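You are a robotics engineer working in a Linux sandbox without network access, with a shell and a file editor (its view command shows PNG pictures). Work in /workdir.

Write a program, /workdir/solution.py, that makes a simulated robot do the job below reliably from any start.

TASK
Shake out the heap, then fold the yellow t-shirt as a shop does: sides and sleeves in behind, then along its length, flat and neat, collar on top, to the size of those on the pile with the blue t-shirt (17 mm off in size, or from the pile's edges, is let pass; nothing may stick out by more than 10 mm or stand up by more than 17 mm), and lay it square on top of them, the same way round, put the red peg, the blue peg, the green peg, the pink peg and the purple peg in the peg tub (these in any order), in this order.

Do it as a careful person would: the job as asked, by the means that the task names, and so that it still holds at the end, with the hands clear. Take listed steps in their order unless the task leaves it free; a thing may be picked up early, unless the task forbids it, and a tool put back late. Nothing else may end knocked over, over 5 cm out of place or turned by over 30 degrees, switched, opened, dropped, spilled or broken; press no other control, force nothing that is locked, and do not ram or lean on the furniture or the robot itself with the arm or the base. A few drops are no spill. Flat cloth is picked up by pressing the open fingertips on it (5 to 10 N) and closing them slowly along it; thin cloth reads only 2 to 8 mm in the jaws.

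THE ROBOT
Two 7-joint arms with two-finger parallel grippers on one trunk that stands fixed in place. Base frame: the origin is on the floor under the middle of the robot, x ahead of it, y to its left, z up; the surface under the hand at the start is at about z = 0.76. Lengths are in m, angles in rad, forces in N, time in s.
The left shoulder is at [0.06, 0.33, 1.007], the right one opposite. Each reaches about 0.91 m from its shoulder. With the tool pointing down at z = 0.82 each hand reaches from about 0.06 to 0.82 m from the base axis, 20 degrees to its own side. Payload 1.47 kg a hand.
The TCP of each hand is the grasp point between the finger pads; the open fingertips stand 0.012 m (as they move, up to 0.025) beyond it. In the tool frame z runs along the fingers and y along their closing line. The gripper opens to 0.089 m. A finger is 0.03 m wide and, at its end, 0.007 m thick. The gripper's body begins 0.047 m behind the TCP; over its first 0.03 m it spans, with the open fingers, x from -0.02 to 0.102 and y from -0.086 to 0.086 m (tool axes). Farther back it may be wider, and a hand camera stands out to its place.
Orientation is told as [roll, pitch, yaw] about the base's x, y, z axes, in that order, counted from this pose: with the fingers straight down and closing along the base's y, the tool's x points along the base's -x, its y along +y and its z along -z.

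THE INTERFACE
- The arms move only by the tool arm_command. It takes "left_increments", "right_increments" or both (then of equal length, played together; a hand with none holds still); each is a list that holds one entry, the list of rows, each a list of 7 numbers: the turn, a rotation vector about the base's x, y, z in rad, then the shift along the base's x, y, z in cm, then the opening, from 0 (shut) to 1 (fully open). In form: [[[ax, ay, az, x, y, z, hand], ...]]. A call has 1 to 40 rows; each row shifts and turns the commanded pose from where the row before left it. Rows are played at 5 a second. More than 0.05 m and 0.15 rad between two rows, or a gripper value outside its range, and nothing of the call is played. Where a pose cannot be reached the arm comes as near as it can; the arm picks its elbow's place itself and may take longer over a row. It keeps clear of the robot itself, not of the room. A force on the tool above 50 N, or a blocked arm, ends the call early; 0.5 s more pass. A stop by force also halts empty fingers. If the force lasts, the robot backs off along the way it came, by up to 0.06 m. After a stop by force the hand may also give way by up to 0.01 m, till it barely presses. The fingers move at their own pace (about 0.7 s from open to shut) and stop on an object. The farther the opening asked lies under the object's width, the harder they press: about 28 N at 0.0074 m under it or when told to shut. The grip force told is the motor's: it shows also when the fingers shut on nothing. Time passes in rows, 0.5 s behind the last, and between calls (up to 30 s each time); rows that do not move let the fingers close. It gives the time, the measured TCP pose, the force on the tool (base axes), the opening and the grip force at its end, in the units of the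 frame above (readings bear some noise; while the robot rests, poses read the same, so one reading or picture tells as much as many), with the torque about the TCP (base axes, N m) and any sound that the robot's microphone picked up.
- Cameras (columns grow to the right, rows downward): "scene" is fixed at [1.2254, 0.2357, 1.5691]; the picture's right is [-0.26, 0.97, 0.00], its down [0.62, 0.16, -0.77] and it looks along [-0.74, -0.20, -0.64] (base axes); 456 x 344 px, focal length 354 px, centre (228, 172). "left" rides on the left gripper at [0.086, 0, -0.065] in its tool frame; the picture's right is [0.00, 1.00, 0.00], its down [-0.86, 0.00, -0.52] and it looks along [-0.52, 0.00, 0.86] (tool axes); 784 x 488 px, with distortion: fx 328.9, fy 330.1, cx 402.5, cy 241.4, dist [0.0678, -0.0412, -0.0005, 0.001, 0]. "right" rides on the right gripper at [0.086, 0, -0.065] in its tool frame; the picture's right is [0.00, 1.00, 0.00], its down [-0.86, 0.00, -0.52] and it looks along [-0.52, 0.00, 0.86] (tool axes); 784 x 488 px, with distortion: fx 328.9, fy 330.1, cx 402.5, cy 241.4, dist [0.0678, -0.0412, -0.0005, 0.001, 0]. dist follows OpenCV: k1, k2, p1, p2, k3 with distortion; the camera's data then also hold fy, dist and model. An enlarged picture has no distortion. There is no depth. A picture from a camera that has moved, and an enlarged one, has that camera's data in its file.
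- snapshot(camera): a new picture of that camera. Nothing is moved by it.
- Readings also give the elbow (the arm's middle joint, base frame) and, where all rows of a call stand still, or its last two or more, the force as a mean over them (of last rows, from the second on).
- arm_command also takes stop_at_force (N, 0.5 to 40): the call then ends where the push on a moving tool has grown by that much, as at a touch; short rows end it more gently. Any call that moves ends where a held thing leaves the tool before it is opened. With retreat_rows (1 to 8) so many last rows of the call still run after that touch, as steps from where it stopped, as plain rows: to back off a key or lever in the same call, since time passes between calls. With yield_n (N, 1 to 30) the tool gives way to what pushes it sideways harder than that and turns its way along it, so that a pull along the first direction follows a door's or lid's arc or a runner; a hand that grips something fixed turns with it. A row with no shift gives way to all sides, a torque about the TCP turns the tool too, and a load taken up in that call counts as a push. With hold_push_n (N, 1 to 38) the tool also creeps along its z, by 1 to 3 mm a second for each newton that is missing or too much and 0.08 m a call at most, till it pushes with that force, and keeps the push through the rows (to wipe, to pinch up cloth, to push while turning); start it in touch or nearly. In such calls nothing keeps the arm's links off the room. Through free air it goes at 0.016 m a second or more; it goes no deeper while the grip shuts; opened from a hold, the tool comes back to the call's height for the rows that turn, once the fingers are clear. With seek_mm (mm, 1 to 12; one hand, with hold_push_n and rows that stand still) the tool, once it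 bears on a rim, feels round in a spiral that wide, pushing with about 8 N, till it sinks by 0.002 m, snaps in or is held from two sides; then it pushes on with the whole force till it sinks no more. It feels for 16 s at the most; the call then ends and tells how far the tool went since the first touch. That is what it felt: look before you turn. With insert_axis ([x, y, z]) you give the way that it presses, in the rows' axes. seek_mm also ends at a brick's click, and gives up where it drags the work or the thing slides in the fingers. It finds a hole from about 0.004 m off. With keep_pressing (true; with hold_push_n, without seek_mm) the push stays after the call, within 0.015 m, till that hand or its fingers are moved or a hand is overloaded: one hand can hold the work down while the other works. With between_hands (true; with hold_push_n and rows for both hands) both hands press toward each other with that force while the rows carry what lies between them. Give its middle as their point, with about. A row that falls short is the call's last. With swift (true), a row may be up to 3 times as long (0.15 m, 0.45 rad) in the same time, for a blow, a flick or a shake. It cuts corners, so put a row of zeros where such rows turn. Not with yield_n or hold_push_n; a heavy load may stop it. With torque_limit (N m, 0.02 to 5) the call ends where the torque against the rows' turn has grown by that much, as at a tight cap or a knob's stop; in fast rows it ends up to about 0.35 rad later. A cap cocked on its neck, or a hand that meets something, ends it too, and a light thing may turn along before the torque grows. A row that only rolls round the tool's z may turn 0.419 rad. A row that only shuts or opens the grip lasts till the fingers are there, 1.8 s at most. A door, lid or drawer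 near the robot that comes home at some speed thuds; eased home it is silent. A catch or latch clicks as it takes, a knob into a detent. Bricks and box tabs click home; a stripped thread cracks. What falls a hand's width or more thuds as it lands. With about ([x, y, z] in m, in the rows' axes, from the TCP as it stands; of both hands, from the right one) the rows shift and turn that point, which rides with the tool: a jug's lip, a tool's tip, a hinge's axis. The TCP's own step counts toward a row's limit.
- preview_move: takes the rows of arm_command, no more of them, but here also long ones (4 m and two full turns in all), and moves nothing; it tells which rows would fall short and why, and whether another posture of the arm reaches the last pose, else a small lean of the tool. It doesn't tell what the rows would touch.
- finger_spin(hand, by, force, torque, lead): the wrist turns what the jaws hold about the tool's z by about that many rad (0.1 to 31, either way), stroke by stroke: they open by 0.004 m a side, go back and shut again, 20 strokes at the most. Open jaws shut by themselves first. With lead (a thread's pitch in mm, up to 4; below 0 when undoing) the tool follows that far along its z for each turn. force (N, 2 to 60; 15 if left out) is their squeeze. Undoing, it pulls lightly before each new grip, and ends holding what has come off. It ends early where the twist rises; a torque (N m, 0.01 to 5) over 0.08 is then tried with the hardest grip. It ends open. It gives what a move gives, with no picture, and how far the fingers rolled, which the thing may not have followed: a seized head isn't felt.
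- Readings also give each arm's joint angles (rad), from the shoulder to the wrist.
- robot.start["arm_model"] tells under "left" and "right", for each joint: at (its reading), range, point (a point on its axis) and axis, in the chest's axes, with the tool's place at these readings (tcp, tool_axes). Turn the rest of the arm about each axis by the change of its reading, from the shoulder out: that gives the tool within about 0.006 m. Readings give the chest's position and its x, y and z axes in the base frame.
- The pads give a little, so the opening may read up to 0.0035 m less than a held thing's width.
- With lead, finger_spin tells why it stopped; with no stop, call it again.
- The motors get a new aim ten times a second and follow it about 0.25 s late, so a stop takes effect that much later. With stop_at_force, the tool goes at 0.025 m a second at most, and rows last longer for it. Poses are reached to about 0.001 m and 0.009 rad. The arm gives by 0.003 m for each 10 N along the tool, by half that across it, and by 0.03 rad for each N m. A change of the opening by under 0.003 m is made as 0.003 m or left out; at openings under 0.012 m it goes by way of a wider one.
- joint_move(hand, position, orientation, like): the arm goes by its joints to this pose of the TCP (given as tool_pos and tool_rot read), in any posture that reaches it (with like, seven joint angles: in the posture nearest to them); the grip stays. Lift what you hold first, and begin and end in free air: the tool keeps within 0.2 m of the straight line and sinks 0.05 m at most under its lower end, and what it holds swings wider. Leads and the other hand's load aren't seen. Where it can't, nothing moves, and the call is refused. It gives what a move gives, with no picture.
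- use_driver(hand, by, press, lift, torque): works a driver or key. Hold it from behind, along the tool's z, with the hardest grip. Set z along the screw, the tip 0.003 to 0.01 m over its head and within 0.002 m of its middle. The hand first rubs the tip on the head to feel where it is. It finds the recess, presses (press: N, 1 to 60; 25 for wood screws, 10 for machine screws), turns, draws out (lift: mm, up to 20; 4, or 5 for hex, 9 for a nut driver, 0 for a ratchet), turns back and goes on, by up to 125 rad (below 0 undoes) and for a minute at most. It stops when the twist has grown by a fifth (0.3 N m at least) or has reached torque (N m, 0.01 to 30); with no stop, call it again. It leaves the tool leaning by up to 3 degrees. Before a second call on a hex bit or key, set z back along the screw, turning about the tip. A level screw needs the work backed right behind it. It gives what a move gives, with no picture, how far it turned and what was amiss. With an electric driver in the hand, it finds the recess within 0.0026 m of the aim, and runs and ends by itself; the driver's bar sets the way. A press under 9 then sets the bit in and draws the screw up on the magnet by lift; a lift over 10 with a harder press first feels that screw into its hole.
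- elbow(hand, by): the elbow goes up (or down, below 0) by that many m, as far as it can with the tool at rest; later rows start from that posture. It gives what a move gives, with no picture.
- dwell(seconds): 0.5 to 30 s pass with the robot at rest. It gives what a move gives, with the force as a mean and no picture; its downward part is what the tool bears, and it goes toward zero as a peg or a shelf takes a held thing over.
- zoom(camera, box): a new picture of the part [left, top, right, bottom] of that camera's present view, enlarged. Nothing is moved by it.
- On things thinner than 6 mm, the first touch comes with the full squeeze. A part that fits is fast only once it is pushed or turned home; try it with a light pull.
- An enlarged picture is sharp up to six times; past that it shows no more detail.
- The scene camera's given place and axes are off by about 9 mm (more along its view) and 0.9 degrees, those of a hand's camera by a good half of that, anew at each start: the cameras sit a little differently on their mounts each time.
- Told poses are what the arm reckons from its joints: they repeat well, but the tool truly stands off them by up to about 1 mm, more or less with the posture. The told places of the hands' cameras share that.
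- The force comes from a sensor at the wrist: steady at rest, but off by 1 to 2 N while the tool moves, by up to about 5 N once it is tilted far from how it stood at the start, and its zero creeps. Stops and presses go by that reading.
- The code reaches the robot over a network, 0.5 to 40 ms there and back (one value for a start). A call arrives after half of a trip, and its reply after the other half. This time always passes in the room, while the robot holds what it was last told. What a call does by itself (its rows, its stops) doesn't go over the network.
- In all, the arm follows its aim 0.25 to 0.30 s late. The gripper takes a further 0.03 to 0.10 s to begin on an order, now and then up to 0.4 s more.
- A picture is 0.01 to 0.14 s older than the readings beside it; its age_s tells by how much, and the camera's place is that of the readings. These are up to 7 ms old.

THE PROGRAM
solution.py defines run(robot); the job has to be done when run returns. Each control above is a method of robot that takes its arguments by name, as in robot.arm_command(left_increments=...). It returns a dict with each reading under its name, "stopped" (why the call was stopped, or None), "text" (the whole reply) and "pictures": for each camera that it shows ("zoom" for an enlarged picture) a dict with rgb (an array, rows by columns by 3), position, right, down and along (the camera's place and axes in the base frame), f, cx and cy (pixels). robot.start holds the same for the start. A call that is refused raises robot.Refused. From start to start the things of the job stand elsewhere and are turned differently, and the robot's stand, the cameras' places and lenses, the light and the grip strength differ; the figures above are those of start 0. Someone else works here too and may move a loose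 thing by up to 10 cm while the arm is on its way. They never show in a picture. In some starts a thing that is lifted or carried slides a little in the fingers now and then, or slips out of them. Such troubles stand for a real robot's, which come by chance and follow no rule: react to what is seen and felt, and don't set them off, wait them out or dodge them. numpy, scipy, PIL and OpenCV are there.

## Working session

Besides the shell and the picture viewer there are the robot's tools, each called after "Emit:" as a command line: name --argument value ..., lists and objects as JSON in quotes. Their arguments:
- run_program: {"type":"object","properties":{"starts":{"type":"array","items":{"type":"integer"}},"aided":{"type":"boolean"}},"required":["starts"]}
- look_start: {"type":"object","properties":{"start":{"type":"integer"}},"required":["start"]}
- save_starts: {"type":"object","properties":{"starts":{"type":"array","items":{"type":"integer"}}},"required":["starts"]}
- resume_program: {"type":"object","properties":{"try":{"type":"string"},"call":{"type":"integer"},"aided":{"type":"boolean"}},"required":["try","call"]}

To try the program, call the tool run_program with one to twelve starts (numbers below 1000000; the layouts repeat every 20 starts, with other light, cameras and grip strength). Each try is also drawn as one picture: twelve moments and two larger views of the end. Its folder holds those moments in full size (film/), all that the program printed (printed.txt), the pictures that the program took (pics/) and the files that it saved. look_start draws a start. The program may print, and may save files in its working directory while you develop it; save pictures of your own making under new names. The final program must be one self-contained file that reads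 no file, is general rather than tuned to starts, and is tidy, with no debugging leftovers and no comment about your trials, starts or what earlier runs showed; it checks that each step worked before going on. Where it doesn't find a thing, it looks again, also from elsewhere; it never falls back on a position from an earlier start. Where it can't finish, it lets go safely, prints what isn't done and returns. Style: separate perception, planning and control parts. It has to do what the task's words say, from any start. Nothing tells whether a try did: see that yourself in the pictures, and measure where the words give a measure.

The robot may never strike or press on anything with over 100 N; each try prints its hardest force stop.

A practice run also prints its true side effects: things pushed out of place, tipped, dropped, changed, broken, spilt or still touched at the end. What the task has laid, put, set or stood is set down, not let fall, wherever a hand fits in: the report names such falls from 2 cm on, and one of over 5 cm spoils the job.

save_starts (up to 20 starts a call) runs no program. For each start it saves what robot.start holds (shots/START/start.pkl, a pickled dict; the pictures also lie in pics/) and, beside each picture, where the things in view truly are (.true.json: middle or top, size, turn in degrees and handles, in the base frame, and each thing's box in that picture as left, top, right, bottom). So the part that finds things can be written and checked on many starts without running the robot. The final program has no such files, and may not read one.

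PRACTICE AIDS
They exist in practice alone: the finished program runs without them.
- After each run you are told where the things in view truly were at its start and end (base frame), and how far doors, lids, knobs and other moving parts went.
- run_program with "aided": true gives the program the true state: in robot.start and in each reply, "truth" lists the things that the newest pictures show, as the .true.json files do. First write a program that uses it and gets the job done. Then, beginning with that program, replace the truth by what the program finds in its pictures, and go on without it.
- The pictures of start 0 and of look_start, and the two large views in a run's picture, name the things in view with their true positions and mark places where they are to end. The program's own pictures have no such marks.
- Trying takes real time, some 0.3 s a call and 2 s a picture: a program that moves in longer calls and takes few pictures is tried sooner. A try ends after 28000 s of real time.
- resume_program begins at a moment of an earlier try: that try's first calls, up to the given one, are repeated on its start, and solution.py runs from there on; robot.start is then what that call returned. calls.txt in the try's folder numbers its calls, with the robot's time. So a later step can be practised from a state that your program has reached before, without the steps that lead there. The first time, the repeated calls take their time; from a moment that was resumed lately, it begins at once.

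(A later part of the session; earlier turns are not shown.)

```bash
cd /workdir; cat src/f_move.py src/g_look.py
```

```text
# ---------------------------------------------------------------- control


class Arms:
    """Moves the two hands between poses, and raises Trouble when a move does not end as planned."""

    def __init__(self, robot):
        self.robot = robot
        self.reading = dict(robot.start)
        self.pose = {}
        self.mount = {camera: np.zeros(6) for camera in (*HANDS, 'scene')}
        self.white = {camera: np.ones(3) for camera in self.mount}
        for hand in HANDS:
            position = self.reading[f'{hand}_tool_pos']
            yaw = free_yaw(hand, position) + SIDE[hand] * np.degrees(self.reading[f'{hand}_joint angles'][6])
            shut = self.reading[f'{hand}_gripper_force'] > 5
            self.pose[hand] = make_pose(position, yaw, 0.0 if shut else self.gap(hand))
        self._read(self.reading)

    def _read(self, reply):
        self.reading.update(reply)
        for hand, before in self.pose.items():
            turn = Rotation.from_euler('xyz', self.reading[f'{hand}_tool_rot'])
            self.pose[hand] = turned_pose(self.reading[f'{hand}_tool_pos'], turn, before[6], before[7])

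    def gap(self, hand):
        return self.reading[f'{hand}_finger_gap']

    def fingertips(self, hand):
        return self.pose[hand][:3] + tool_axes(self.pose[hand])[:, 2] * finger_length(self.gap(hand))

    def holds(self, hand):
        return self.pose[hand][7] == 0 and self.gap(hand) > 0.0009

    def check_hold(self, hands=HANDS):
        for hand in hands:
            if not self.holds(hand):
                raise Trouble(f'the {hand} hand is empty')

    def play(self, rows, **options):
        """Plays rows of poses; returns why they were stopped, if they were."""
        for first in range(0, len(next(iter(rows.values()))), 40):
            increments, goals = {}, {}
            for hand, poses in rows.items():
                poses = [self.pose[hand]] + poses[first:first + 40]
                increments[f'{hand}_increments'] = [[
                    [*Rotation.from_matrix(tool_axes(b) @ tool_axes(a).T).as_rotvec().round(6).tolist(),
                     *((b - a)[:3] * 100).round(5).tolist(), float(np.clip(b[7] / FULL_GAP, 0, 1))]
                    for a, b in zip(poses, poses[1:])]]
                goals[hand] = poses[-1]
            try:
                reply = self.robot.arm_command(**increments, **options)
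            except self.robot.Refused as refusal:
                raise Trouble(f'a move was refused: {refusal}')
            for hand, goal in goals.items():
                self.pose[hand] = np.r_[goal[:6], (self.pose[hand][6] + goal[6]) / 2, goal[7]]
            self._read(reply)
            if reply['stopped']:
                return reply['stopped']
        return None

    def move(self, step=0.045, turn=0.14, settle=0, **waypoints):
        """Takes the named hands through their waypoints together."""
        waypoints = {hand: w if isinstance(w, list) else [w] for hand, w in waypoints.items()}
        for _ in range(2):
            rows = interpolate(self.pose, waypoints, step, turn)
            stopped = self.play({hand: poses + poses[-1:] * settle for hand, poses in rows.items()})
            if stopped:
                raise Trouble(stopped)
            short = [hand for hand, w in waypoints.items() if norm(self.pose[hand][:3] - w[-1][:3]) > 0.008]
            if not short:
                return
            for hand in short:
                self.raise_elbow(hand, always=True)
            waypoints = {hand: w[-1:] for hand, w in waypoints.items()}
        raise Trouble(f'the {short[0]} hand fell short of its goal')

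    def raise_elbow(self, hand, always=False):
        """Brings an elbow that has drifted sideways back up, where the joints have most room."""
        if always or abs(self.reading[f'{hand}_joint angles'][2]) > 0.4:
            try:
                self._read(self.robot.elbow(hand=hand, by=0.2))
            except self.robot.Refused:
                pass

    def take_posture(self, hand, pose, elbow, wrist):
        """Goes to a pose by the joints, with the elbow up and both it and the wrist bent about as given."""
        angles = Rotation.from_matrix(tool_axes(pose) @ TOOL_DOWN).as_euler('xyz')
        roll = SIDE[hand] * (pose[6] - np.radians(free_yaw(hand, pose)))
        posture = [-SIDE[hand] * np.radians(azimuth(hand, pose)), -0.3, 0.0, elbow, 0.0, wrist, roll]
        try:
            reply = self.robot.joint_move(hand=hand, position=pose[:3].tolist(), orientation=angles.tolist(),
                                          like=[float(angle) for angle in posture])
            self.pose[hand][6] = pose[6]
            self._read(reply)
        except self.robot.Refused as refusal:
            note('joint_move refused', refusal)
        self.move(**{hand: pose})

    def level_wrist(self, hand, pose):
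        self.take_posture(hand, pose, 2.6, -0.7)

    def straighten(self, hand):
        """Brings an arm that is high over the table back to its plain posture."""
        self.raise_elbow(hand)
        joints = self.reading[f'{hand}_joint angles']
        if abs(joints[2]) > 1.0 or abs(joints[4]) > 1.3:
            self.take_posture(hand, self.pose[hand].copy(), 2.3, 1.0)

    def shot(self, camera):
        return self.robot.snapshot(camera=camera)['pictures'][camera]

    def picture(self, camera):
        return Picture(self.shot(camera), self.mount[camera], self.white[camera])

    def touch_down(self, hand, depth):
        """Lowers a hand gently until it meets something; tells whether it did."""
        rows = interpolate(self.pose, {hand: [altered(self.pose[hand], (0, 0, -depth))]}, 0.004, 0.1)
        return bool(self.play(rows, stop_at_force=4))

    def pinch(self, pinches, clearance=0.06):
        """Presses the fingertips on the cloth and draws them together along it."""
        self.move(**{hand: [hover(hand, p.pose, clearance), altered(p.pose, (0, 0, 0.008))]
                     for hand, p in pinches.items()})
        count = max(int((p.pose[7] - 0.0125) / 0.0045) for p in pinches.values()) + 1
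        rows = {}
        for hand, p in pinches.items():
            start = self.pose[hand]
            rows[hand] = [start] * 4
            for gap in [*np.linspace(start[7], 0.0125, count + 1)[1:], 0.0]:
                share = 1 - gap / start[7]
                rows[hand].append(altered(start, (p.shift + (0, 0, 0.001)) * share, gap))
        stopped = self.play(rows, hold_push_n=7)
        if stopped:
            raise Trouble(stopped)
        for hand in pinches:
            if self.gap(hand) < 0.0017:
                raise Trouble(f'the {hand} hand missed the cloth')

    def shake(self):
        rows = {hand: [altered(self.pose[hand], (0, 0, -dip)) for dip in (0.07, 0.07, 0, 0) * 2]
                for hand in HANDS}
        stopped = self.play(rows, swift=True)
        if stopped:
            raise Trouble(stopped)

    def release(self, away, hands=HANDS, gap=0.03):
        """Opens the hands so that only the finger on the side away from the cloth moves, and lifts them off."""
        rows = {}
        for hand in hands:
            start = self.pose[hand]
            opening = [altered(start, vec(*away, 0) * (g - 0.005) / 2, g) for g in (0.014, 0.022, gap, gap)]
            back = -tool_axes(start)[:, 2]
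            rows[hand] = opening + [altered(opening[-1], back * rise) for rise in (0.015, 0.035, 0.06)]
        stopped = self.play(rows)
        if stopped:
            raise Trouble(stopped)


# ---------------------------------------------------------------- the job: looking round


class Lookout:
    """Takes the cameras to where they see the table, and keeps what holds for the whole job."""

    def __init__(self, arms):
        self.arms = arms
        self.edge = None
        self.limit = None
        self.pile_level = None

    def survey(self):
        """Views the table from several places, to calibrate the hand cameras and find the room to work in."""
        arms = self.arms
        spots = {'left': [(0.42, 0.30, 0.47), (0.60, 0.22, 0.36), (0.45, 0.20, 0.50)],
                 'right': [(0.45, -0.28, 0.47), (0.60, -0.17, 0.36), (0.45, -0.20, 0.50)]}
        start = dict(arms.pose)
        shots = {hand: [arms.shot(hand)] for hand in HANDS}
        arms.move(**{hand: altered(start[hand], (0, 0, max(0, 1.15 - start[hand][2])), FULL_GAP) for hand in HANDS})
        for index, (share, tilt) in enumerate(((0.5, 31), (0.75, 15), (1.0, 31))):
            poses = {}
            for hand in HANDS:
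                x, y, height = spots[hand][index]
                yaw = (1 - share) * np.degrees(start[hand][6]) + share * 180 * SIDE[hand]
                poses[hand] = camera_pose(vec(x, y, TABLE_Z + height), yaw, tilt)
            arms.move(settle=1, **poses)
            for hand in HANDS:
                shots[hand].append(arms.shot(hand))
                arms.raise_elbow(hand)
        for hand in HANDS:
            arms.mount[hand] = calibrate_mount(shots[hand])
            arms.white[hand] = table_white(shots[hand][-1], vec(*spots[hand][-1][:2]))
        arms.white['scene'] = table_white(arms.robot.start['pictures']['scene'], vec(0.52, 0.15))
        self.edge = find_table_edge(Picture(shots['left'][1], arms.mount['left'], arms.white['left']))
        picture = Picture(shots['right'][-1], arms.mount['right'], arms.white['right'])
        self.limit = find_free_limit(picture, self.edge)
        centre = find_blue_shirt(picture, self.edge, TABLE_Z + 0.03).centre
        pictures = [self.view_from('right', centre + (-0.03, dy), 0.33) for dy in (-0.06, 0.06)]
        self.pile_level = find_pile_level(pictures, self.edge)

    def view_from(self, hand, spot, height):
        """A picture straight down from over a spot."""
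        self.arms.move(settle=1, **{hand: self.way_up(hand, spot, height)})
        return self.arms.picture(hand)

    def way_up(self, hand, spot, height, tilt=CAMERA_TILT):
        pose = self.arms.pose[hand]
        return [hover(hand, pose, max(0.0, TABLE_Z + 0.15 - pose[2])),
                camera_pose(vec(*spot, TABLE_Z + height), 180 * SIDE[hand], tilt)]

    def stand_clear(self, left_y=None):
        """Lifts both hands to where they look down on the table."""
        left_y = self.limit + 0.22 if left_y is None else left_y
        self.arms.move(settle=1, left=self.way_up('left', vec(self.edge + 0.23, left_y), 0.51, 21),
                       right=self.way_up('right', vec(self.edge + 0.14, -0.22), 0.5))
        for hand in HANDS:
            self.arms.straighten(hand)

    def cloth(self, z, left_y=None):
        """The yellow shirt from above; where it is not before the left arm, it is looked for to either side."""
        for y in (left_y, 0.45, 0.1):
            self.stand_clear(y)
            try:
                return find_cloth(self.arms.picture('left'), self.edge, z)
            except Trouble:
                pass
        return find_cloth(self.arms.picture('right'), self.edge, z)

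    def pile(self):
        """The pile, seen from close above it."""
        rough = find_blue_shirt(self.view_from('right', vec(self.edge + 0.14, -0.22), 0.5), self.edge, self.pile_level)
        return find_pile(self.view_from('right', rough.centre - (0.02, 0), 0.36), self.edge, self.pile_level)
```

```bash
cd /workdir; cat src/h_job.py src/z_run.py dev/main.py dev/harness.py dev/build.sh
```

```text
# ---------------------------------------------------------------- the job: the t-shirt


class ShirtJob:
    """Brings the shirt step by step from a heap to the pile, choosing each step from a new look at it."""

    def __init__(self, arms, look):
        self.arms, self.look = arms, look
        self.size = look.pile()
        self.width = self.size.width - 0.006
        self.folds = 0
        self.steps = []

    def run(self):
        """Tells whether the shirt has come to lie folded on the pile."""
        while len(self.steps) < 45 and self.arms.reading['time'] < VAR['time']:
            try:
                if self.advance(self.look.cloth(TABLE_Z + 0.004 + 0.003 * self.folds, None if self.steps else 0.4)):
                    return True
            except Trouble as trouble:
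                note('TROUBLE', trouble)
                self.steps.append('trouble')
                self.let_go()
        return False

    def begins(self, step, plan, most):
        """Tells whether there is a plan for a step that has not been taken too often in a row, and counts it."""
        if plan is None or self.steps[-most:] == [step] * most:
            return False
        self.steps.append(step)
        return True

    def advance(self, cloth):
        """Takes the most advanced step that the shirt is ready for; tells whether that was the last."""
        collar, hem = find_collar(cloth), find_hem(cloth)
        frame, sides, face_up = None, [], False
        if self.steps and collar.neck_error < 0.0023 and abs(collar.half_width - NECK_HALF) < 0.007:
            sides = [side for side in (find_side(cloth, collar, sign) for sign in (1, -1)) if side]
            frame = collar.frame if sides or self.folds else None
            face_up = lies_face_up(cloth, collar.frame)
        note('STATE', self.folds, 'area', cloth.area, 'neck', collar.neck_error, collar.half_width, 'up', face_up, [(s.sign, s.clean, round(s.error, 4)) for s in sides], 'hem', bool(hem))
        signs = [side.sign for side in sides] or (1, -1)
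        if not frame and self.folds == 2:
            frame = fit_panel(cloth, -heading(FOLD_ANGLE)).frame
        if not frame and hem and hem.of(cloth.outline)[0].min() < 0.07:
            frame = hem
        folds, self.folds = self.folds, 0
        laid = cloth.area > 0.04
        if face_up and folds == 2 and self.begins('stack', ends := plan_length_fold(cloth, collar, self.size), 2):
            return self.stack(ends)
        if face_up and folds and self.begins('second fold', fold := plan_second_fold(cloth, collar, sides, self.width), 2):
            self.fold_second_side(*fold)
        elif face_up and self.begins('first fold', fold := plan_first_fold(collar, sides, self.width), 5):
            self.fold_first_side(*fold)
        elif frame and self.begins('side', ends := plan_side_hold(cloth, frame, signs), 3):
            self.spread_from_side(ends)
        elif hem and self.begins('hem', ends := plan_hem_hold(cloth, hem), 2):
            self.spread_from_corners(ends)
        elif cloth.area > 0.06 and not frame and self.begins('corner', ends := plan_corner_hold(cloth), 2):
            self.spread_from_corners(ends)
        else:
            spot = plan_pick_up(cloth, frame, laid, self.steps.count('shake'))
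            self.steps.append('shake')
            self.hang_from(spot)
            self.take_low_end()
            self.shake_and_spread()
        return False

    # -- shaking out

    def hang_from(self, spot):
        """Picks the shirt up at a spot and lets it hang from the left hand."""
        arms = self.arms
        note('HANG', spot)
        arms.level_wrist('right', self.side_view(SHOULDER['right'][:2] + 0.7 * heading(10), 0, TABLE_Z + 0.355))
        arms.pinch({'left': plan_pinch('left', spot, free_yaw('left', spot), 0.05)}, clearance=0.12)
        place = vec(self.look.edge + 0.14, 0.25)
        yaw = free_yaw('left', place)
        arms.move(left=[hover('left', arms.pose['left'], 0.1),
                        reaching('left', vec(*place, TABLE_Z + 0.36), yaw, 0, tilts=range(20, 86))])
        arms.move(step=0.03, settle=3, left=reaching('left', vec(*place, TABLE_Z + 0.68), yaw, 0, tilts=[62]),
                  right=self.side_view(place, 0, TABLE_Z + 0.32))
        arms.check_hold(['left'])

    @staticmethod
    def side_view(place, swing, height):
        """The right hand's pose for seeing the end of a cloth that hangs over a place, down to a height."""
        way = azimuth('right', place) + swing
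        return camera_pose(vec(*(place - 0.26 * heading(way)), height + 0.135), way - 180, 80)

    def sight_low_end(self, holder, swing, height):
        """The camera's place and its ray to the low end; where that is not in view it looks again higher up."""
        arms = self.arms
        for rise in (0.0, 0.1):
            pose = self.side_view(holder[:2], swing, height + rise)
            if abs(arms.reading['right_joint angles'][2]) > 1.2:
                arms.level_wrist('right', pose)
            if norm(pose[:3] - arms.pose['right'][:3]) > 0.02:
                arms.move(settle=2, right=pose)
            picture = arms.picture('right')
            ray = find_low_end(picture, holder)
            if ray is not None:
                return picture.origin, ray
        raise Trouble('the hanging t-shirt is not in view')

    def take_low_end(self):
        """Grips the lowest end of the hanging shirt with the right hand."""
        arms = self.arms
        holder = arms.fingertips('left')
        way = azimuth('right', holder)
        origin, ray = self.sight_low_end(holder, 0, TABLE_Z + 0.32)
        height = max(origin[2] + ray[2] * norm(holder[:2] - origin[:2]) / norm(ray[:2]), TABLE_Z + 0.14)
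        for swing in (28, 15, 28):
            sights = self.sight_low_end(holder, swing, height) + self.sight_low_end(holder, 0, height)
            middle, miss = closest_approach(*sights)
            origin, ray = sights[2:]
            end = origin + ray * ((middle - origin) @ ray)
            note('low end', end, 'from holder', end - holder, 'miss', miss, 'gap', arms.gap('left'))
            if norm(end[:2] - holder[:2]) > 0.15 or end[2] < TABLE_Z + 0.1:
                continue
            ahead = vec(*heading(way), 0)
            grip = make_pose(end + (0, 0, 0.022) + min(abs(miss), 0.015) * ahead, way - 180, FULL_GAP, 88, way)
            arms.move(step=0.035, right=[altered(grip, -0.09 * ahead), grip])
            arms.move(right=altered(arms.pose['right'], gap=0.0))
            if arms.holds('right'):
                return
            arms.move(right=altered(grip, -0.09 * ahead))
            arms.check_hold(['left'])
        raise Trouble('the right hand missed the low end')

    def shake_and_spread(self):
        """Stretches the shirt between the hands, shakes it and trails it down on to the table."""
        arms, edge = self.arms, self.look.edge
        length = norm(arms.fingertips('left') - arms.pose['right'][:3]) - 0.005
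        note('length', length, arms.gap('left'), arms.gap('right'))
        low = self.look.limit + max(0.03, 0.24 - length / 2)

        def pair(x, z):
            return {'left': reaching('left', vec(edge + x, low + length, TABLE_Z + z), 170, 0),
                    'right': reaching('right', vec(edge + x, low, TABLE_Z + z), -120, 0)}

        way = azimuth('right', arms.pose['right'])
        upright = make_pose(arms.pose['right'][:3] + vec(*(-0.08 * heading(way)), 0.04), way - 180, 0, 15, way)
        beside = upright[:3] + 0.9 * length * unit(vec(0.1, 0.8, 0.6))
        arms.move(left=[reaching('left', beside, 170, 0, tilts=range(35, 86)), pair(0.09, 0.46)['left']],
                  right=[upright, pair(0.09, 0.46)['right']])
        arms.shake()
        path = [pair(0.05, 0.36), pair(0.07, 0.28), pair(0.31, 0.05), pair(0.36, 0.04)]
        arms.move(**{hand: [poses[hand] for poses in path] for hand in HANDS})
        arms.move(**{hand: altered(arms.pose[hand], gap=0.05) for hand in HANDS})

    def let_go(self):
        """Lowers whatever cloth is in the hands on to the free part of the table and opens them."""
        arms, edge, middle = self.arms, self.look.edge, self.look.limit + 0.22
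        high = [hand for hand in HANDS if arms.holds(hand) and arms.pose[hand][2] > TABLE_Z + 0.07]
        try:
            for hand in HANDS:
                if high and hand not in high:
                    arms.move(**{hand: altered(arms.pose[hand], gap=0.05)})
                    arms.move(**{hand: self.look.way_up(hand, vec(edge + 0.12, 0.2 + 0.42 * SIDE[hand]), 0.5)})
            waypoints = {}
            for hand in high:
                y = middle + (0.13 * SIDE[hand] if len(high) == 2 else 0)
                yaw = free_yaw(hand, vec(edge + 0.25, y))
                height = max(arms.pose[hand][2], TABLE_Z + 0.3)
                waypoints[hand] = [hover(hand, arms.pose[hand], height - arms.pose[hand][2]),
                                   reaching(hand, vec(edge + 0.14, y, height - 0.05), yaw, 0),
                                   reaching(hand, vec(edge + 0.33, y, TABLE_Z + 0.06), yaw, 0)]
            if waypoints:
                arms.move(**waypoints)
        except Trouble as trouble:
            note('TROUBLE in let_go', trouble)
        arms.play({hand: [altered(arms.pose[hand], gap=max(0.05, arms.pose[hand][7]))] for hand in HANDS})

    # -- holding a line of the shirt

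    def take(self, hold, gap=0.04, anchor=(0, 0)):
        self.arms.pinch(hold.pinches(gap, anchor))
        hold.set_ends({hand: self.arms.fingertips(hand)[:2] for hand in HANDS})
        note('TAKE', self.steps[-1], hold.ends['left'], hold.ends['right'], 'span', hold.span, 'gaps', self.arms.gap('left'), self.arms.gap('right'))

    def lift(self, hold, centre, angle, height):
        self.arms.move(**hold.path([(hold.centre, hold.angle, TABLE_Z + 0.05),
                                    ((hold.centre + centre) / 2, (hold.angle + angle) / 2, TABLE_Z + 0.65 * height),
                                    (centre, angle, TABLE_Z + height)]))
        self.arms.check_hold()

    def trail(self, hold, lay, hang):
        """Lays the hanging shirt down by drawing it over the table, and lets go of it."""
        def stations(*steps):
            return hold.path([(lay.end - lay.way * back, lay.angle, TABLE_Z + height) for back, height in steps])

        self.arms.move(step=0.035, settle=3, **stations((hang, hang + 0.03)))
        self.arms.check_hold()
        self.arms.move(step=0.035, **stations((hang, hang - 0.01), (0.08, 0.06), (0.025, 0.015), (0.0, 0.008)))
        self.arms.release(lay.way)

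    def spread_from_corners(self, ends):
        """Shakes the shirt by two corners and lays it out slantwise, trailing toward the left arm."""
        edge, limit = self.look.edge, self.look.limit
        along, way = heading(62) * norm(ends['left'] - ends['right']) / 2, heading(-28)
        lay = Lay(vec(edge + 0.475 - along[0], limit + 0.02 + along[1]), 62, way)
        hold = LineHold(ends, lay.end - 0.2 * way, lay.angle)
        self.take(hold)
        self.lift(hold, lay.end - 0.33 * way, lay.angle, 0.52)
        self.arms.shake()
        self.trail(hold, lay, 0.41)

    def spread_from_side(self, ends):
        """Shakes the shirt by one side and lays it out face up, so that the other side lies smooth."""
        edge, middle = self.look.edge, self.look.limit + 0.22
        hold = LineHold(ends, vec(edge + 0.22, middle), 90)
        self.take(hold)
        hold.span += np.clip(0.36 - hold.span, 0, 0.02)
        top = vec(edge + 0.16, middle, TABLE_Z + 0.45)
        self.lift(hold, top[:2], 90, top[2] - TABLE_Z)
        self.arms.shake()
        forward = -1 if hangs_facing(self.arms.picture('scene'), top, vec(0, 1)) else 1
        note('forward', forward)
        self.trail(hold, plan_lay(edge, self.look.limit, forward, 0.375, 90), 0.36)

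    # -- folding

    def fold_first_side(self, ends, outward):
        """Lifts the shirt by the fold line and lays it down over the side that hangs from that line."""
        forward = np.sign(normal(ends['right'] - ends['left']) @ outward)
        lay = plan_lay(self.look.edge, self.look.limit - 0.01, forward, 0.305, FOLD_ANGLE)
        hold = LineHold(ends, lay.end, lay.angle)
        self.take(hold, anchor=-outward)
        self.lift(hold, lay.end - 0.32 * lay.way, lay.angle, 0.35)
        self.trail(hold, lay, 0.32)
        self.folds = 1

    def fold_second_side(self, ends, outward):
        """Lifts the fold line just far enough for the side to swing in under it."""
        hold = LineHold(ends, (ends['left'] + ends['right']) / 2, 90)
        self.take(hold, anchor=-outward)

        def stations(*steps):
            return hold.path([(hold.centre - outward * back, hold.angle, TABLE_Z + height) for back, height in steps])

        self.arms.move(step=0.03, settle=2, **stations((0.015, 0.04), (0.09, 0.125), (0.13, 0.148)))
        self.arms.check_hold()
        self.arms.move(step=0.025, **stations((0.055, 0.06), (0.025, 0.022), (0.0, 0.008)))
        self.arms.release(outward)
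        self.folds = 2

    def stack(self, ends):
        """Lifts the strip by its middle and lays it on the pile, the hem's half under the collar's."""
        arms = self.arms
        pile = self.look.pile()
        top = self.look.pile_level + 0.011
        ahead = -pile.frame.down
        end, angle = pile.frame.at(pile.length - 0.02, 0), bearing(ahead) + 90
        note('PILE', pile.frame.at(pile.length / 2, 0), bearing(ahead), pile.length, pile.width, top, VAR)

        def stations(*steps):
            return [(end + ahead * back, angle, top + height) for back, height in steps]

        hold = CloseHold(ends)
        self.take(hold, gap=0.05)
        hold.span += 0.003
        arms.move(step=0.03, settle=3, **hold.path([(hold.centre, hold.angle, TABLE_Z + 0.05),
                                                    (hold.centre, 0.75 * hold.angle + 0.25 * angle, TABLE_Z + 0.29),
                                                    *stations((0.245, 0.255))]))
        arms.check_hold()
        for lay in range(VAR['lays']):
            if lay:
                arms.move(step=0.03, settle=3, **hold.path(stations((0.02, 0.05), (0.12, 0.2), (0.245, 0.255))))
            peek(self, 'hang')
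            hold.least_pitch = VAR['pitch']
            arms.move(step=0.025, **hold.path(stations((0.24, 0.225), (0.215, 0.185), (0.06, 0.06), (0.02, 0.026), (0.0, 0.016))))
            peek(self, 'laid')
        arms.release(-ahead)
        self.look.stand_clear()
        middle = pile.frame.at(pile.length / 2, 0)
        for dy in (-0.05, 0.05):
            self.look.view_from('right', middle + (-0.02, dy), 0.36)
        picture = self.look.view_from('right', middle - (0.02, 0), 0.36)
        cloth = find_cloth(picture, self.look.edge, top + 0.015)
        misfit = misfit_on_pile(cloth, pile)
        note('MISFIT', misfit)
        if VAR['again'] > arms.reading['time']:
            self.take_off_pile(cloth, pile, top)
            return False
        return True

    def take_off_pile(self, cloth, pile, top):
        """Lifts a shirt that does not lie as it should off the pile, and lays it back on the table."""
        arms = self.arms
        s, t = pile.frame.of(cloth.outline)
        spot = pile.frame.at(min(s.max(), pile.length) - 0.05, np.clip(t.mean(), -0.05, 0.05))
        arms.pinch({'right': plan_pinch('right', spot, -180, 0.05, top + 0.008)})
        arms.move(right=reaching('right', vec(*spot, top + 0.4), -180, 0))
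        self.arms.move(left=self.look.way_up('left', vec(self.look.edge + 0.12, 0.62), 0.5))
        self.let_go()


def run(robot):
    arms = Arms(robot)
    look = Lookout(arms)
    undone = ['folding the t-shirt on to the pile', 'putting the pegs in the tub']
    try:
        look.survey()
        note('SURVEY', look.edge, look.limit, look.pile_level, arms.mount['left'], arms.mount['right'])
        if ShirtJob(arms, look).run():
            undone = [f'putting the {name} peg in the tub' for name in PegJob(arms, look).run()]
        look.stand_clear()
    except Trouble as trouble:
        print(f'Stopped: {trouble}')
    for step in undone:
        print(f'Not done: {step}')

VAR = {'inset': 0.045, 'lays': 1, 'pitch': 0, 'time': 430, 'again': 250}
def peek(job, what):
    note('PEEK', what, job.arms.gap('left'), job.arms.gap('right'))
    job.arms.robot.zoom(camera='scene', box=[70, 60, 270, 250])
    job.arms.shot('left'); job.arms.shot('right')

_run = run
def run(robot):
    import random, zlib
    r = random.Random(zlib.crc32(robot.start['pictures']['scene']['rgb'].tobytes()))
    VAR.update(inset=r.choice((0.035, 0.045, 0.055)), lays=r.choice((1, 1, 2)), pitch=r.choice((0, 0, 25)))
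    note('VAR', VAR)
    PegJob.run = lambda self: []
    _run(Spy(robot))

import time as _time
_state = {'n': 0, 't': 0.0, 't0': _time.time()}
def note(*a):
    a = [np.round(x, 4) if isinstance(x, (np.ndarray, float, np.floating)) else x for x in a]
    with open('notes.txt', 'a') as f: print(f"#{_state['n']} [{_state['t']:.0f}s r{_time.time()-_state['t0']:.0f}]", *a, file=f)
class Spy:
    def __init__(s, r): s._r = r; s.start = r.start; s.Refused = r.Refused; s.truth = {}
    def __getattr__(s, name):
        def call(**k):
            o = getattr(s._r, name)(**k); _state['n'] += 1; _state['t'] = o.get('time', _state['t'])
            for t in o.get('truth', []) if name == 'snapshot' else []:
                s.truth[t['name']] = t
                if t['name'].startswith('yellow'): note('   T', k.get('camera'), {a: b for a, b in t.items() if a not in ('name', 'box')})
            if name == 'snapshot' and o.get('truth'):
                import json
                with open('truth.jsonl', 'a') as f: print(json.dumps({'n': _state['n'], 'cam': k['camera'], 'pos': [float(x) for x in o['pictures'][k['camera']]['position']], 'truth': o['truth']}), file=f)
            if name in ('arm_command', 'elbow', 'joint_move'):
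                note('   .', name[:3], *[f"{h[0]} {np.round(np.array(o[h+'_tool_pos'])*1000).astype(int)} g{o[h+'_finger_gap']*1000:.1f} F{o[h+'_ft_force']} q{np.round(o[h+'_joint angles'],1)}" for h in HANDS])
            if o.get('stopped'): note('   STOP', o['stopped'])
            for l in o['text'].split('\n'):
                if 'reach' in l or 'sound' in l or 'heard' in l: note('   !', l)
            return o
        return call
#!/bin/bash
# usage: build.sh [main.py]   (development build)
cd /workdir; cat src/[a-z]_*.py dev/harness.py "${@:-dev/main.py}" > solution.py; python3 -m py_compile solution.py && python3 -m pyflakes solution.py 2>/dev/null; wc -l solution.py
```

```bash
cd /workdir; cat src/c_things.py src/i_pegs.py; for f in dev/{ed,idx,states,tru,vv,show,util,t_collar,t_policy,t_mock}.py; do echo "#### $f"; cat $f; done; ls runs | tr '\n' ' '
```

```text
# ---------------------------------------------------------------- perception: pile, pegs and tub

Box = namedtuple('Box', 'centre angle length width')


def bounding_box(points):
    """The least rectangle round some points; the angle is that of its length."""
    centre, size, angle = cv2.minAreaRect((points * 1000).astype(np.float32))
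    return Box(vec(*centre) / 1000, angle + 90 * (size[1] > size[0]), max(size) / 1000, min(size) / 1000)


def right_half(picture, edge, z):
    return TopView(picture, (edge - 0.02, -0.62), (edge + 0.56, 0.12), z)


def find_blue_shirt(picture, edge, z):
    view = right_half(picture, edge, z)
    found = pieces(opened(has_hue(view.colours, PILE_HUES), 3), 15000)
    if not found:
        raise Trouble('the blue t-shirt is not in view')
    return Shape(view, found[0])


def find_pile_level(pictures, edge):
    """The height of the blue t-shirt's outline, from two pictures taken side by side above it."""
    z = TABLE_Z + 0.03
    sights = []
    for picture in pictures:
        sights += picture.origin, unit(vec(*find_blue_shirt(picture, edge, z).centre, z) - picture.origin)
    return float(closest_approach(*sights)[0][2])


def find_pile(picture, edge, z):
    """The blue t-shirt as a panel whose origin is at its collar, with the shaded rim round it."""
    shape = find_blue_shirt(picture, edge, z)
    box = bounding_box(shape.outline)
    ways = [heading(box.angle), -heading(box.angle)]
    collar_end = min(ways, key=lambda way: ((shape.view.points[shape.mask] - box.centre) @ way
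                                            > box.length / 2 - 0.02).sum())
    seen = fit_panel(shape, -collar_end)
    return Panel(Frame(seen.frame.at(-PILE_RIM, 0), seen.frame.down), seen.length + 2 * PILE_RIM,
                 seen.width + 2 * PILE_RIM, seen.waver)


def find_tub(picture, edge):
    view = right_half(picture, edge, TABLE_Z + TUB_HEIGHT)
    found = pieces(opened(has_hue(view.colours, TUB_HUES), 3), 700)
    if not found or found[0].sum() < 3000:
        raise Trouble('the peg tub is not in view')
    middle = view.points[found[0]].mean(0)
    points = [view.points[piece] for piece in found]
    return bounding_box(np.vstack([part for part in points if norm(part.mean(0) - middle) < 0.1]))


def find_pegs(picture, edge, z=TABLE_Z + 0.016):
    """The pegs in view, by colour."""
    view = right_half(picture, edge, z)
    pegs = {}
    for name, hues in PEG_HUES.items():
        mask = opened(closed(has_hue(view.colours, hues), 7), 3)
        boxes = [bounding_box(view.points[piece]) for piece in pieces(mask, 450)]
        boxes = [box for box in boxes if 0.055 < box.length < 0.1 and 0.01 < box.width < 0.032]
        if boxes:
            pegs[name] = min(boxes, key=lambda box: abs(box.length - PEG_LENGTH))
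    return pegs


def shows_in_tub(picture, tub, name):
    """Whether some of a peg is seen within the tub's rim."""
    view = TopView(picture, tub.centre - 0.1, tub.centre + 0.1, TABLE_Z + TUB_HEIGHT)
    inside = np.abs(Frame(tub.centre, heading(tub.angle)).of(view.points)).max(0) < tub.width / 2
    return opened(inside & has_hue(view.colours, PEG_HUES[name]), 3).sum() > 60


# ---------------------------------------------------------------- the job: the pegs


class PegJob:
    """Puts the pegs in the tub with the right hand."""

    def __init__(self, arms, look):
        self.arms, self.look = arms, look
        self.stowed = set()

    def run(self):
        """Returns the colours of the pegs that are not in the tub."""
        spots = [(0.3, -0.24), (0.3, -0.1), (0.2, -0.33), (0.33, -0.3)]
        for attempt in range(8):
            x, y = spots[attempt % len(spots)]
            try:
                picture = self.look.view_from('right', vec(self.look.edge + x, y), 0.45)
                tub = find_tub(picture, self.look.edge)
                loose = {name: peg for name, peg in find_pegs(picture, self.look.edge).items()
                         if not is_in_tub(tub, peg.centre)}
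                self.stowed |= {name for name in PEG_HUES if shows_in_tub(picture, tub, name)}
                self.stowed -= set(loose)
                note('PEGS', list(loose), self.stowed, tub)
                if self.stowed == set(PEG_HUES):
                    break
                for name, peg in loose.items():
                    self.take(name, peg)
                    tub = self.stow(name, tub)
            except Trouble as trouble:
                note('TROUBLE', trouble)
                self.let_go()
        return sorted(set(PEG_HUES) - self.stowed)

    def take(self, name, peg):
        arms = self.arms
        for _ in range(3):
            arms.move(settle=1, right=peg_pose(peg.centre, peg.angle, TABLE_Z + 0.1, 0.04))
            aimed, peg = peg, find_pegs(arms.picture('right'), self.look.edge).get(name)
            note('peg', name, aimed, peg)
            if peg is None:
                raise Trouble(f'the {name} peg is not where it was')
            if norm(peg.centre - aimed.centre) < 0.02:
                break
        arms.move(right=peg_pose(peg.centre, peg.angle, TABLE_Z + 0.03, 0.04))
        arms.touch_down('right', 0.033)
        note('touch', arms.fingertips('right'))
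        above = altered(arms.pose['right'], (0, 0, 0.0035))
        arms.move(right=[above, altered(above, gap=0.0)])
        note('gap', arms.gap('right'))
        arms.move(right=hover('right', arms.pose['right'], 0.1))
        if arms.gap('right') < 0.007:
            raise Trouble(f'the {name} peg is not in the hand')

    def stow(self, name, tub):
        """Sets the held peg down in the tub; returns the tub as it was last seen."""
        arms = self.arms
        for _ in range(3):
            arms.move(settle=1, right=peg_pose(tub.centre, 90, TABLE_Z + 0.13, 0.0))
            aimed, tub = tub, find_tub(arms.picture('right'), self.look.edge)
            note('tub', aimed, tub)
            if norm(tub.centre - aimed.centre) < 0.015:
                break
        arms.check_hold(['right'])
        spot, angle = place_in_tub(tub, len(self.stowed))
        arms.move(right=[peg_pose(spot, angle, TABLE_Z + height, 0.0) for height in (0.09, TUB_HEIGHT + 0.012)])
        arms.touch_down('right', TUB_HEIGHT + 0.012)
        note('set', arms.fingertips('right'), arms.gap('right'))
        if arms.fingertips('right')[2] > TABLE_Z + TUB_HEIGHT - 0.006:
            raise Trouble('the way into the tub is blocked')
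        loosened = altered(arms.pose['right'], (0, 0, 0.001), arms.gap('right') + 0.01)
        arms.move(right=loosened)
        arms.move(settle=1, right=[altered(loosened, (0, 0, 0.06)), peg_pose(tub.centre, 90, TABLE_Z + 0.13, 0.04)])
        if shows_in_tub(arms.picture('right'), tub, name):
            self.stowed.add(name)
        return tub

    def let_go(self):
        """Sets a peg that is still in the hand down on the table, and lifts the hand."""
        arms = self.arms
        try:
            if arms.holds('right'):
                spot = vec(self.look.edge + 0.25, self.look.limit + 0.03)
                arms.move(right=[hover('right', arms.pose['right'], 0.06), peg_pose(spot, 90, TABLE_Z + 0.13, 0.0),
                                 peg_pose(spot, 90, TABLE_Z + 0.03, 0.0)])
                arms.touch_down('right', 0.033)
            arms.move(right=altered(arms.pose['right'], gap=0.035))
        except Trouble as trouble:
            note('TROUBLE in let_go', trouble)
#### dev/ed.py
def sub(path, old, new, count=1):
    path='/workdir/src/'+path if '/' not in path else path
    s=open(path).read(); assert old in s, (path, old); open(path,'w').write(s.replace(old,new,count))
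def cut(path, start, end, new):
    path='/workdir/src/'+path if '/' not in path else path
    s=open(path).read(); i=s.index(start); j=s.index(end,i) if end else len(s); open(path,'w').write(s[:i]+new+s[j:])
#### dev/idx.py
import sys,re,json,functools; sys.path.insert(0,'/workdir')
from dev.vv import *
@functools.lru_cache(None)
def index(r):
    """call number -> picture file, for snapshots and zooms"""
    calls=[l.split() for l in open(r+'/calls.txt')]
    ns=[int(c[0]) for c in calls if c[3] in ('snapshot','zoom')]
    fs=[f for f in pics(r) if not os.path.basename(f).startswith('000')]
    if len(ns)!=len(fs): print('mismatch',r,len(ns),len(fs))
    return dict(zip(ns,fs))
def marks(r,word):
    return [(int(m.group(1)),m.group(2)) for m in re.finditer(r'#(\d+) \[[^\]]*\] +('+word+r'.*)',open(r+'/notes.txt').read())]
def at(r,n):
    ix=index(r); return ix[max(k for k in ix if k<=n)]
def runs(tag): return sorted(glob.glob(f'/workdir/runs/{tag}_*'))
#### dev/states.py
import sys; sys.path.insert(0,'/workdir')
from dev.idx import *
from dev.t_collar import *
def states(r):
    """(call, file, state text, following notes) of each look"""
    txt=[l for l in open(r+'/notes.txt') if '   . ' not in l and '   T ' not in l]
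    out=[]
    for l in txt:
        m=re.match(r'#(\d+) \[[^\]]*\] +(.*)',l)
        if not m: continue
        if m.group(2).startswith('STATE'): out.append([int(m.group(1)),at(r,int(m.group(1))),m.group(2),[]])
        elif out: out[-1][3].append(m.group(2))
    return out
def edge_of(r): return float(marks(r,'SURVEY')[0][1].split()[1])
def kind(s):
    for l in s[3]:
        if l.startswith('HANG'): return 'shake'
        if l.startswith('TAKE'): return l.split()[1]
    return '-'
def nums(l): return [float(x) for x in re.findall(r'-?\d+\.\d*(?:e-?\d+)?',l)]
def thumb(r,s,k=0.42,y=(-0.12,0.56)):
    e=edge_of(r); c=cloth_of(s[1],e); im=draw(c); ex=''
    for l in s[3]:
        if l.startswith('HANG'): cv2.circle(im,px(c,nums(l)[:2]),9,(255,0,0),3)
        if l.startswith('TAKE'):
            v=nums(l); cv2.circle(im,px(c,v[:2]),9,(255,0,0),3); cv2.circle(im,px(c,v[2:4]),9,(0,0,255),3)
        if l.startswith('length'): ex=' L%d'%(nums(l)[0]*1000)
    return fin(c,im,f"{r[-3:]}#{s[0]} {kind(s)}{ex}",k,y)
if __name__=='__main__':
    tag=sys.argv[1]; ims=[]; N=int(sys.argv[2])
    for r in runs(tag):
        if len(sys.argv)>3 and r[-3:] not in sys.argv[3:]: continue
        row=[]
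        for s in states(r)[:N]:
            try: row.append(thumb(r,s,1900/N/680))
            except S.Trouble as e: print(e)
        ims+=row+[row[0]*0]*(N-len(row))
    save('/tmp/a.png',tile(ims,N,1950))
#### dev/tru.py
import json,functools,numpy as np
@functools.lru_cache(None)
def truths(r): return [json.loads(l) for l in open(r+'/truth.jsonl')]
def thing(r,n,name='yellow'):
    for t in truths(r):
        if t['n']==n:
            for x in t['truth']:
                if name in x['name']: return x
#### dev/vv.py
import sys; sys.path.insert(0,'/workdir')
from dev.show import *
def overviews(r,cam='left'): return [f for f in pics(r,cam) if load(f)['along'][2]<-0.97 and load(f)['position'][2]>1.05]
def crop(f,box=(130,60,456,344),k=2.0):
    im=load(f)['rgb'][box[1]:box[3],box[0]:box[2]]; return lab(cv2.resize(im,None,fx=k,fy=k,interpolation=cv2.INTER_CUBIC),os.path.basename(f)[:-4])
#### dev/show.py
import sys,glob,os; sys.path.insert(0,'/workdir/dev')
from util import *
def last(n=1): return sorted(glob.glob('/workdir/runs/*'),key=os.path.getmtime)[-n:]
def pics(run,c='*'): return [f for f in sorted(glob.glob(f'{run}/pics/*_{c}.png'))]
def tile(ims,cols,w=None):
    h=max(i.shape[0] for i in ims); W=max(i.shape[1] for i in ims)
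    ims=[cv2.copyMakeBorder(np.ascontiguousarray(i),0,h-i.shape[0],0,W-i.shape[1],cv2.BORDER_CONSTANT) for i in ims]
    while len(ims)%cols: ims.append(ims[0]*0)
    out=np.vstack([np.hstack(ims[i:i+cols]) for i in range(0,len(ims),cols)])
    if w and out.shape[1]>w: out=cv2.resize(out,(w,int(out.shape[0]*w/out.shape[1])),interpolation=cv2.INTER_AREA)
    return out
def lab(im,t):
    im=np.ascontiguousarray(im); cv2.putText(im,t,(40,im.shape[0]-8),0,0.6,(0,0,0),3); cv2.putText(im,t,(40,im.shape[0]-8),0,0.6,(0,255,0),1); return im
def top(f,B=(0.27,0.80,-0.08,0.48,0.001),z=0.762): return lab(grid(ortho(load(f),*B,z=z),*B),f.split('/')[-3][4:]+'/'+os.path.basename(f)[:-4])
def raw(f,w=560):
    im=load(f)['rgb']; return lab(cv2.resize(im,(w,int(im.shape[0]*w/im.shape[1])),interpolation=cv2.INTER_AREA if w<im.shape[1] else cv2.INTER_CUBIC),os.path.basename(f)[:-4])
#### dev/util.py
import json, pickle, numpy as np, cv2
def load(path):
    p=json.load(open(path.replace('.png','.json')))
    p={k:(np.array(v) if isinstance(v,list) else v) for k,v in p.items()}
    p['rgb']=cv2.imread(path)[:,:,::-1].copy()
    return p
def project(pic,P):
    d=np.asarray(P,float)-pic['position']
    z=d@pic['along']; zz=np.where(z>1e-3,z,1e-3)
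    x=d@pic['right']/zz; y=d@pic['down']/zz
    bad=z<=1e-3
    if pic.get('dist') is not None:
        k1,k2,p1,p2,k3=pic['dist']; r2=x*x+y*y
        bad=bad|(r2>2.3)
        s=1+k1*r2+k2*r2*r2+k3*r2**3
        x,y=x*s+2*p1*x*y+p2*(r2+2*x*x), y*s+p1*(r2+2*y*y)+2*p2*x*y
    u=pic['f']*x+pic['cx']; v=pic.get('fy',pic['f'])*y+pic['cy']
    return np.stack([np.where(bad,-1e4,u),np.where(bad,-1e4,v)],-1)
def ortho(pic,x0=0.15,x1=0.95,y0=-0.5,y1=0.9,res=0.001,z=0.76):
    # image: up=+x, left=+y
    xs=np.arange(x1,x0,-res); ys=np.arange(y1,y0,-res)
    X,Y=np.meshgrid(xs,ys,indexing='ij')
    uv=project(pic,np.stack([X,Y,np.full_like(X,z)],-1)).astype(np.float32)
    return cv2.remap(pic['rgb'],uv[...,0]-0.5,uv[...,1]-0.5,cv2.INTER_CUBIC)
def grid(im,x0,x1,y0,y1,res,step=0.1):
    im=np.ascontiguousarray(im)
    for x in np.arange(np.ceil(x0/step)*step,x1,step):
        for y in np.arange(np.ceil(y0/step)*step,y1,step):
            cv2.drawMarker(im,(int(round((y1-y)/res)),int(round((x1-x)/res))),(0,160,255),cv2.MARKER_CROSS,7,1)
        cv2.putText(im,f'{x:.2f}',(0,int((x1-x)/res)+4),0,0.4,(255,0,0),1)
    for y in np.arange(np.ceil(y0/step)*step,y1,step):
        cv2.putText(im,f'{y:.2f}',(int((y1-y)/res)-14,12),0,0.4,(255,0,0),1)
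    return im
def save(path,rgb): cv2.imwrite(path,np.ascontiguousarray(rgb[:,:,::-1]))
#### dev/t_collar.py
import sys,time; sys.path.insert(0,'/workdir')
from dev.vv import *
import solution as S
def pic_of(f,mount=np.zeros(6),edge=0.3):
    p=load(f); return S.Picture(p,mount,S.table_white(p,S.vec(edge+0.2,0.2 if 'right' not in os.path.basename(f) else -0.2)))
def cloth_of(f,edge=0.30): return S.find_cloth(pic_of(f,edge=edge),edge)
def draw(c): return np.clip(c.view.colours*200,0,255).astype(np.uint8).copy()
def px(c,p): q=(np.asarray(p)-c.view.low)/c.view.step; return (int(round(q[1])),int(round(q[0])))
def fin(c,im,txt,k=0.55,y=(-0.1,0.6)):
    a=int((y[0]-c.view.low[1])/c.view.step); b=int((y[1]-c.view.low[1])/c.view.step)
    im=cv2.resize(im[::-1,a:b][:,::-1],None,fx=k,fy=k,interpolation=cv2.INTER_AREA); im=np.ascontiguousarray(im)
    for i,t in enumerate(txt.split('\n')): cv2.putText(im,t,(3,14+14*i),0,0.42,(0,0,0),3); cv2.putText(im,t,(3,14+14*i),0,0.42,(0,255,0),1)
    return im
def annotate(f,edge=0.3,k=0.45,c=None):
    c=c or cloth_of(f,edge); im=draw(c); txt=f"{f.split('/')[-3][:3]}_{f.split('/')[-3][9:]}/{os.path.basename(f)[:3]} a{c.area*1e3:.0f}"
    h=S.find_hem(c)
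    if h: cv2.line(im,px(c,h.at(0.43,0.15)),px(c,h.at(0.43,-0.15)),(0,0,255),3)
    if c.area>0.035:
        q=S.find_collar(c); txt+=f"\nn{q.neck_error*1e3:.1f} s{q.shoulder_error[1]*1e3:.1f} {q.shoulder_error[-1]*1e3:.1f} h{q.half_width*1e3:.0f}"
        if q.neck_error<0.0025:
            txt+=' UP' if S.lies_face_up(c,q.frame) else ''
            for a,b in (((0,-q.half_width),(0,q.half_width)),((0,0),(0.1,0))): cv2.line(im,px(c,q.frame.at(*a)),px(c,q.frame.at(*b)),(255,0,0),2)
            for s in (1,-1):
                d=S.find_side(c,q,s)
                if d is not None:
                    cv2.circle(im,px(c,d.tip),6,(255,0,255),2); txt+=f"\n{s}: L{S.norm(d.tip-q.frame.at(0,s*q.half_width))*1e3:.0f} e{d.error*1e3:.1f} {'clean' if d.clean else ''}"
                    if d.clean: cv2.line(im,px(c,q.frame.at(0.048,s*0.095)),px(c,d.frame.at(0.408,s*0.09)),(255,255,255),2)
    return fin(c,im,txt,k)
if __name__=='__main__':
    ims=[]
    for r in sorted(glob.glob('/workdir/runs/0[01]*'))[:24]:
        if r.split('/')[-1][:3] in ('007','010','012','013'): continue
        for f in overviews(r)[(3 if '014' in r else 0):]:
            try: ims.append(annotate(f,0.2 if '114' in r else 0.3))
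            except S.Trouble as e: print(f,e)
    print(len(ims)); save('/tmp/a.png',tile(ims[-30:],6,1900))
#### dev/t_policy.py
import sys; sys.path.insert(0,'/workdir')
from dev.states import *
class Job(S.ShirtJob):
    def __init__(s):
        s.size=S.Panel(None,0.227,0.188,0); s.width=0.182; s.steps=['x']; s.folds=0; s.pts=[]
    def stack(s,e): s.pts=e
    def fold_second_side(s,e,o): s.pts=e
    def fold_first_side(s,e,o): s.pts=e
    def spread_from_side(s,e): s.pts=e
    def spread_from_corners(s,e): s.pts=e
    def hang_from(s,p): s.pts={'left':p}
    def take_low_end(s): pass
    def shake_and_spread(s): pass
log=[]; S.note=lambda *a: log.append(a)
def judge(r,s,k):
    c=cloth_of(s[1],edge_of(r)); j=Job(); j.folds=int(s[2].split()[1]); log.clear()
    try: j.advance(c)
    except S.Trouble as e: j.steps.append('ERR')
    im=draw(c)
    for h,p in dict(j.pts).items(): cv2.circle(im,px(c,p),10,(255,0,0) if h=='left' else (0,0,255),4)
    ex=''.join(' h%.1f'%(l[1]*1e3) for l in log if l[0]=='   hem')
    return j.steps[-1],c,fin(c,im,f"{r[-3:]}#{s[0]} {j.steps[-1]}{ex}",k,(-0.12,0.56))
if __name__=='__main__':
    out=[]
    for r in runs(sys.argv[1]):
        for s in states(r)[1:]:
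            try: st,c,im=judge(r,s,0.235)
            except S.Trouble: continue
            if c.area>0.04: out.append((st,im))
    import collections; print(collections.Counter(o[0] for o in out))
    pickle.dump(out,open('/tmp/pol.pkl','wb'))
#### dev/t_mock.py
import sys; sys.path.insert(0,'/workdir/dev'); sys.path.insert(0,'/workdir')
from mock import *
from t_collar import *
os.chdir('/tmp'); open('notes.txt','w')
V='V' in os.environ
m=Mock(0,tex='runs/014_start100/pics/017_right.png',verbose=V); m.zoom=lambda **k: m.out()
arms=S.Arms(m); look=S.Lookout(arms); look.edge=0.3; look.limit=-0.038; look.pile_level=0.791
arms.white['right']=S.vec(180,174,168); arms.white['scene']=S.vec(190,180,175)
S.peek=lambda *a: None
def note(*a):
    if a[0]=='   close': print(*a)
S.note=note
look.stand_clear(); job=S.ShirtJob(arms,look); print(job.size[1:]); pile=look.pile(); look.pile=lambda: pile
def tr(name,f):
    print('==',name)
    try: look.stand_clear()
    except S.Trouble as e: print(e)
    try: f()
    except S.Trouble as e: print('TROUBLE',e)
job.steps=['x']; v=S.vec
tr('hem',lambda: job.spread_from_corners({'left':v(0.40,0.33),'right':v(0.39,0.06)}))
tr('corner',lambda: job.spread_from_corners({'left':v(0.42,0.13),'right':v(0.66,0.01)}))
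tr('corner2',lambda: job.spread_from_corners({'left':v(0.36,0.33),'right':v(0.66,0.01)}))
tr('corner3',lambda: job.spread_from_corners({'left':v(0.66,0.4),'right':v(0.38,0.1)}))
tr('side from hem',lambda: job.spread_from_side({'left':v(0.33,0.22),'right':v(0.63,0.0)}))
tr('side from 37',lambda: job.spread_from_side({'left':v(0.63,0.37),'right':v(0.34,0.15)}))
tr('shake',lambda: (job.hang_from(v(0.45,0.2)),job.take_low_end(),job.shake_and_spread()))
for fw in (1,-1):
    lay=S.plan_lay(0.3,-0.048,fw,0.305,S.FOLD_ANGLE); c=lay.end-0.078*lay.way; up=S.heading(lay.angle); print(fw,lay.end,c)
    e={'left':lay.end-0.17*lay.way+0.18*up,'right':lay.end-0.17*lay.way-0.18*up}
    x=0.46 if fw<0 else 0.57
    tr('fold1',lambda: job.fold_first_side({'left':v(x,0.36),'right':v(x,0.0)},v(fw,0)))
    tr('fold1 again',lambda: job.fold_first_side(e,-lay.way))
    tr('fold2',lambda: job.fold_second_side(e,-lay.way))
    for half,pitch in ((0.055,0),(0.036,25)):
        S.VAR.update(pitch=pitch,lays=2)
        tr('stack',lambda: job.stack({'left':c+half*S.normal(up),'right':c-half*S.normal(up)}))
class C: outline=pile.frame.at(v(0,0.22,0.1),v(0.09,-0.09,0))
tr('off',lambda: job.take_off_pile(C,pile,0.802))
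002_start0 003_start0 003_start3 004_start0 005_start0 006_start0 007_start0 008_start0 009_start0 010_start0 012_start0 013_start0 014_start100 014_start101 014_start102 014_start103 014_start110 014_start113 014_start114 014_start117 015_start100 016_start100 017_start120 017_start121 017_start122 017_start123 017_start124 017_start125 017_start126 017_start127 017_start128 017_start129 017_start133 017_start134 018_start135 018_start136 018_start137 018_start138 018_start139 018_start140 018_start141 018_start142 018_start143 018_start144 018_start145 018_start146 
```

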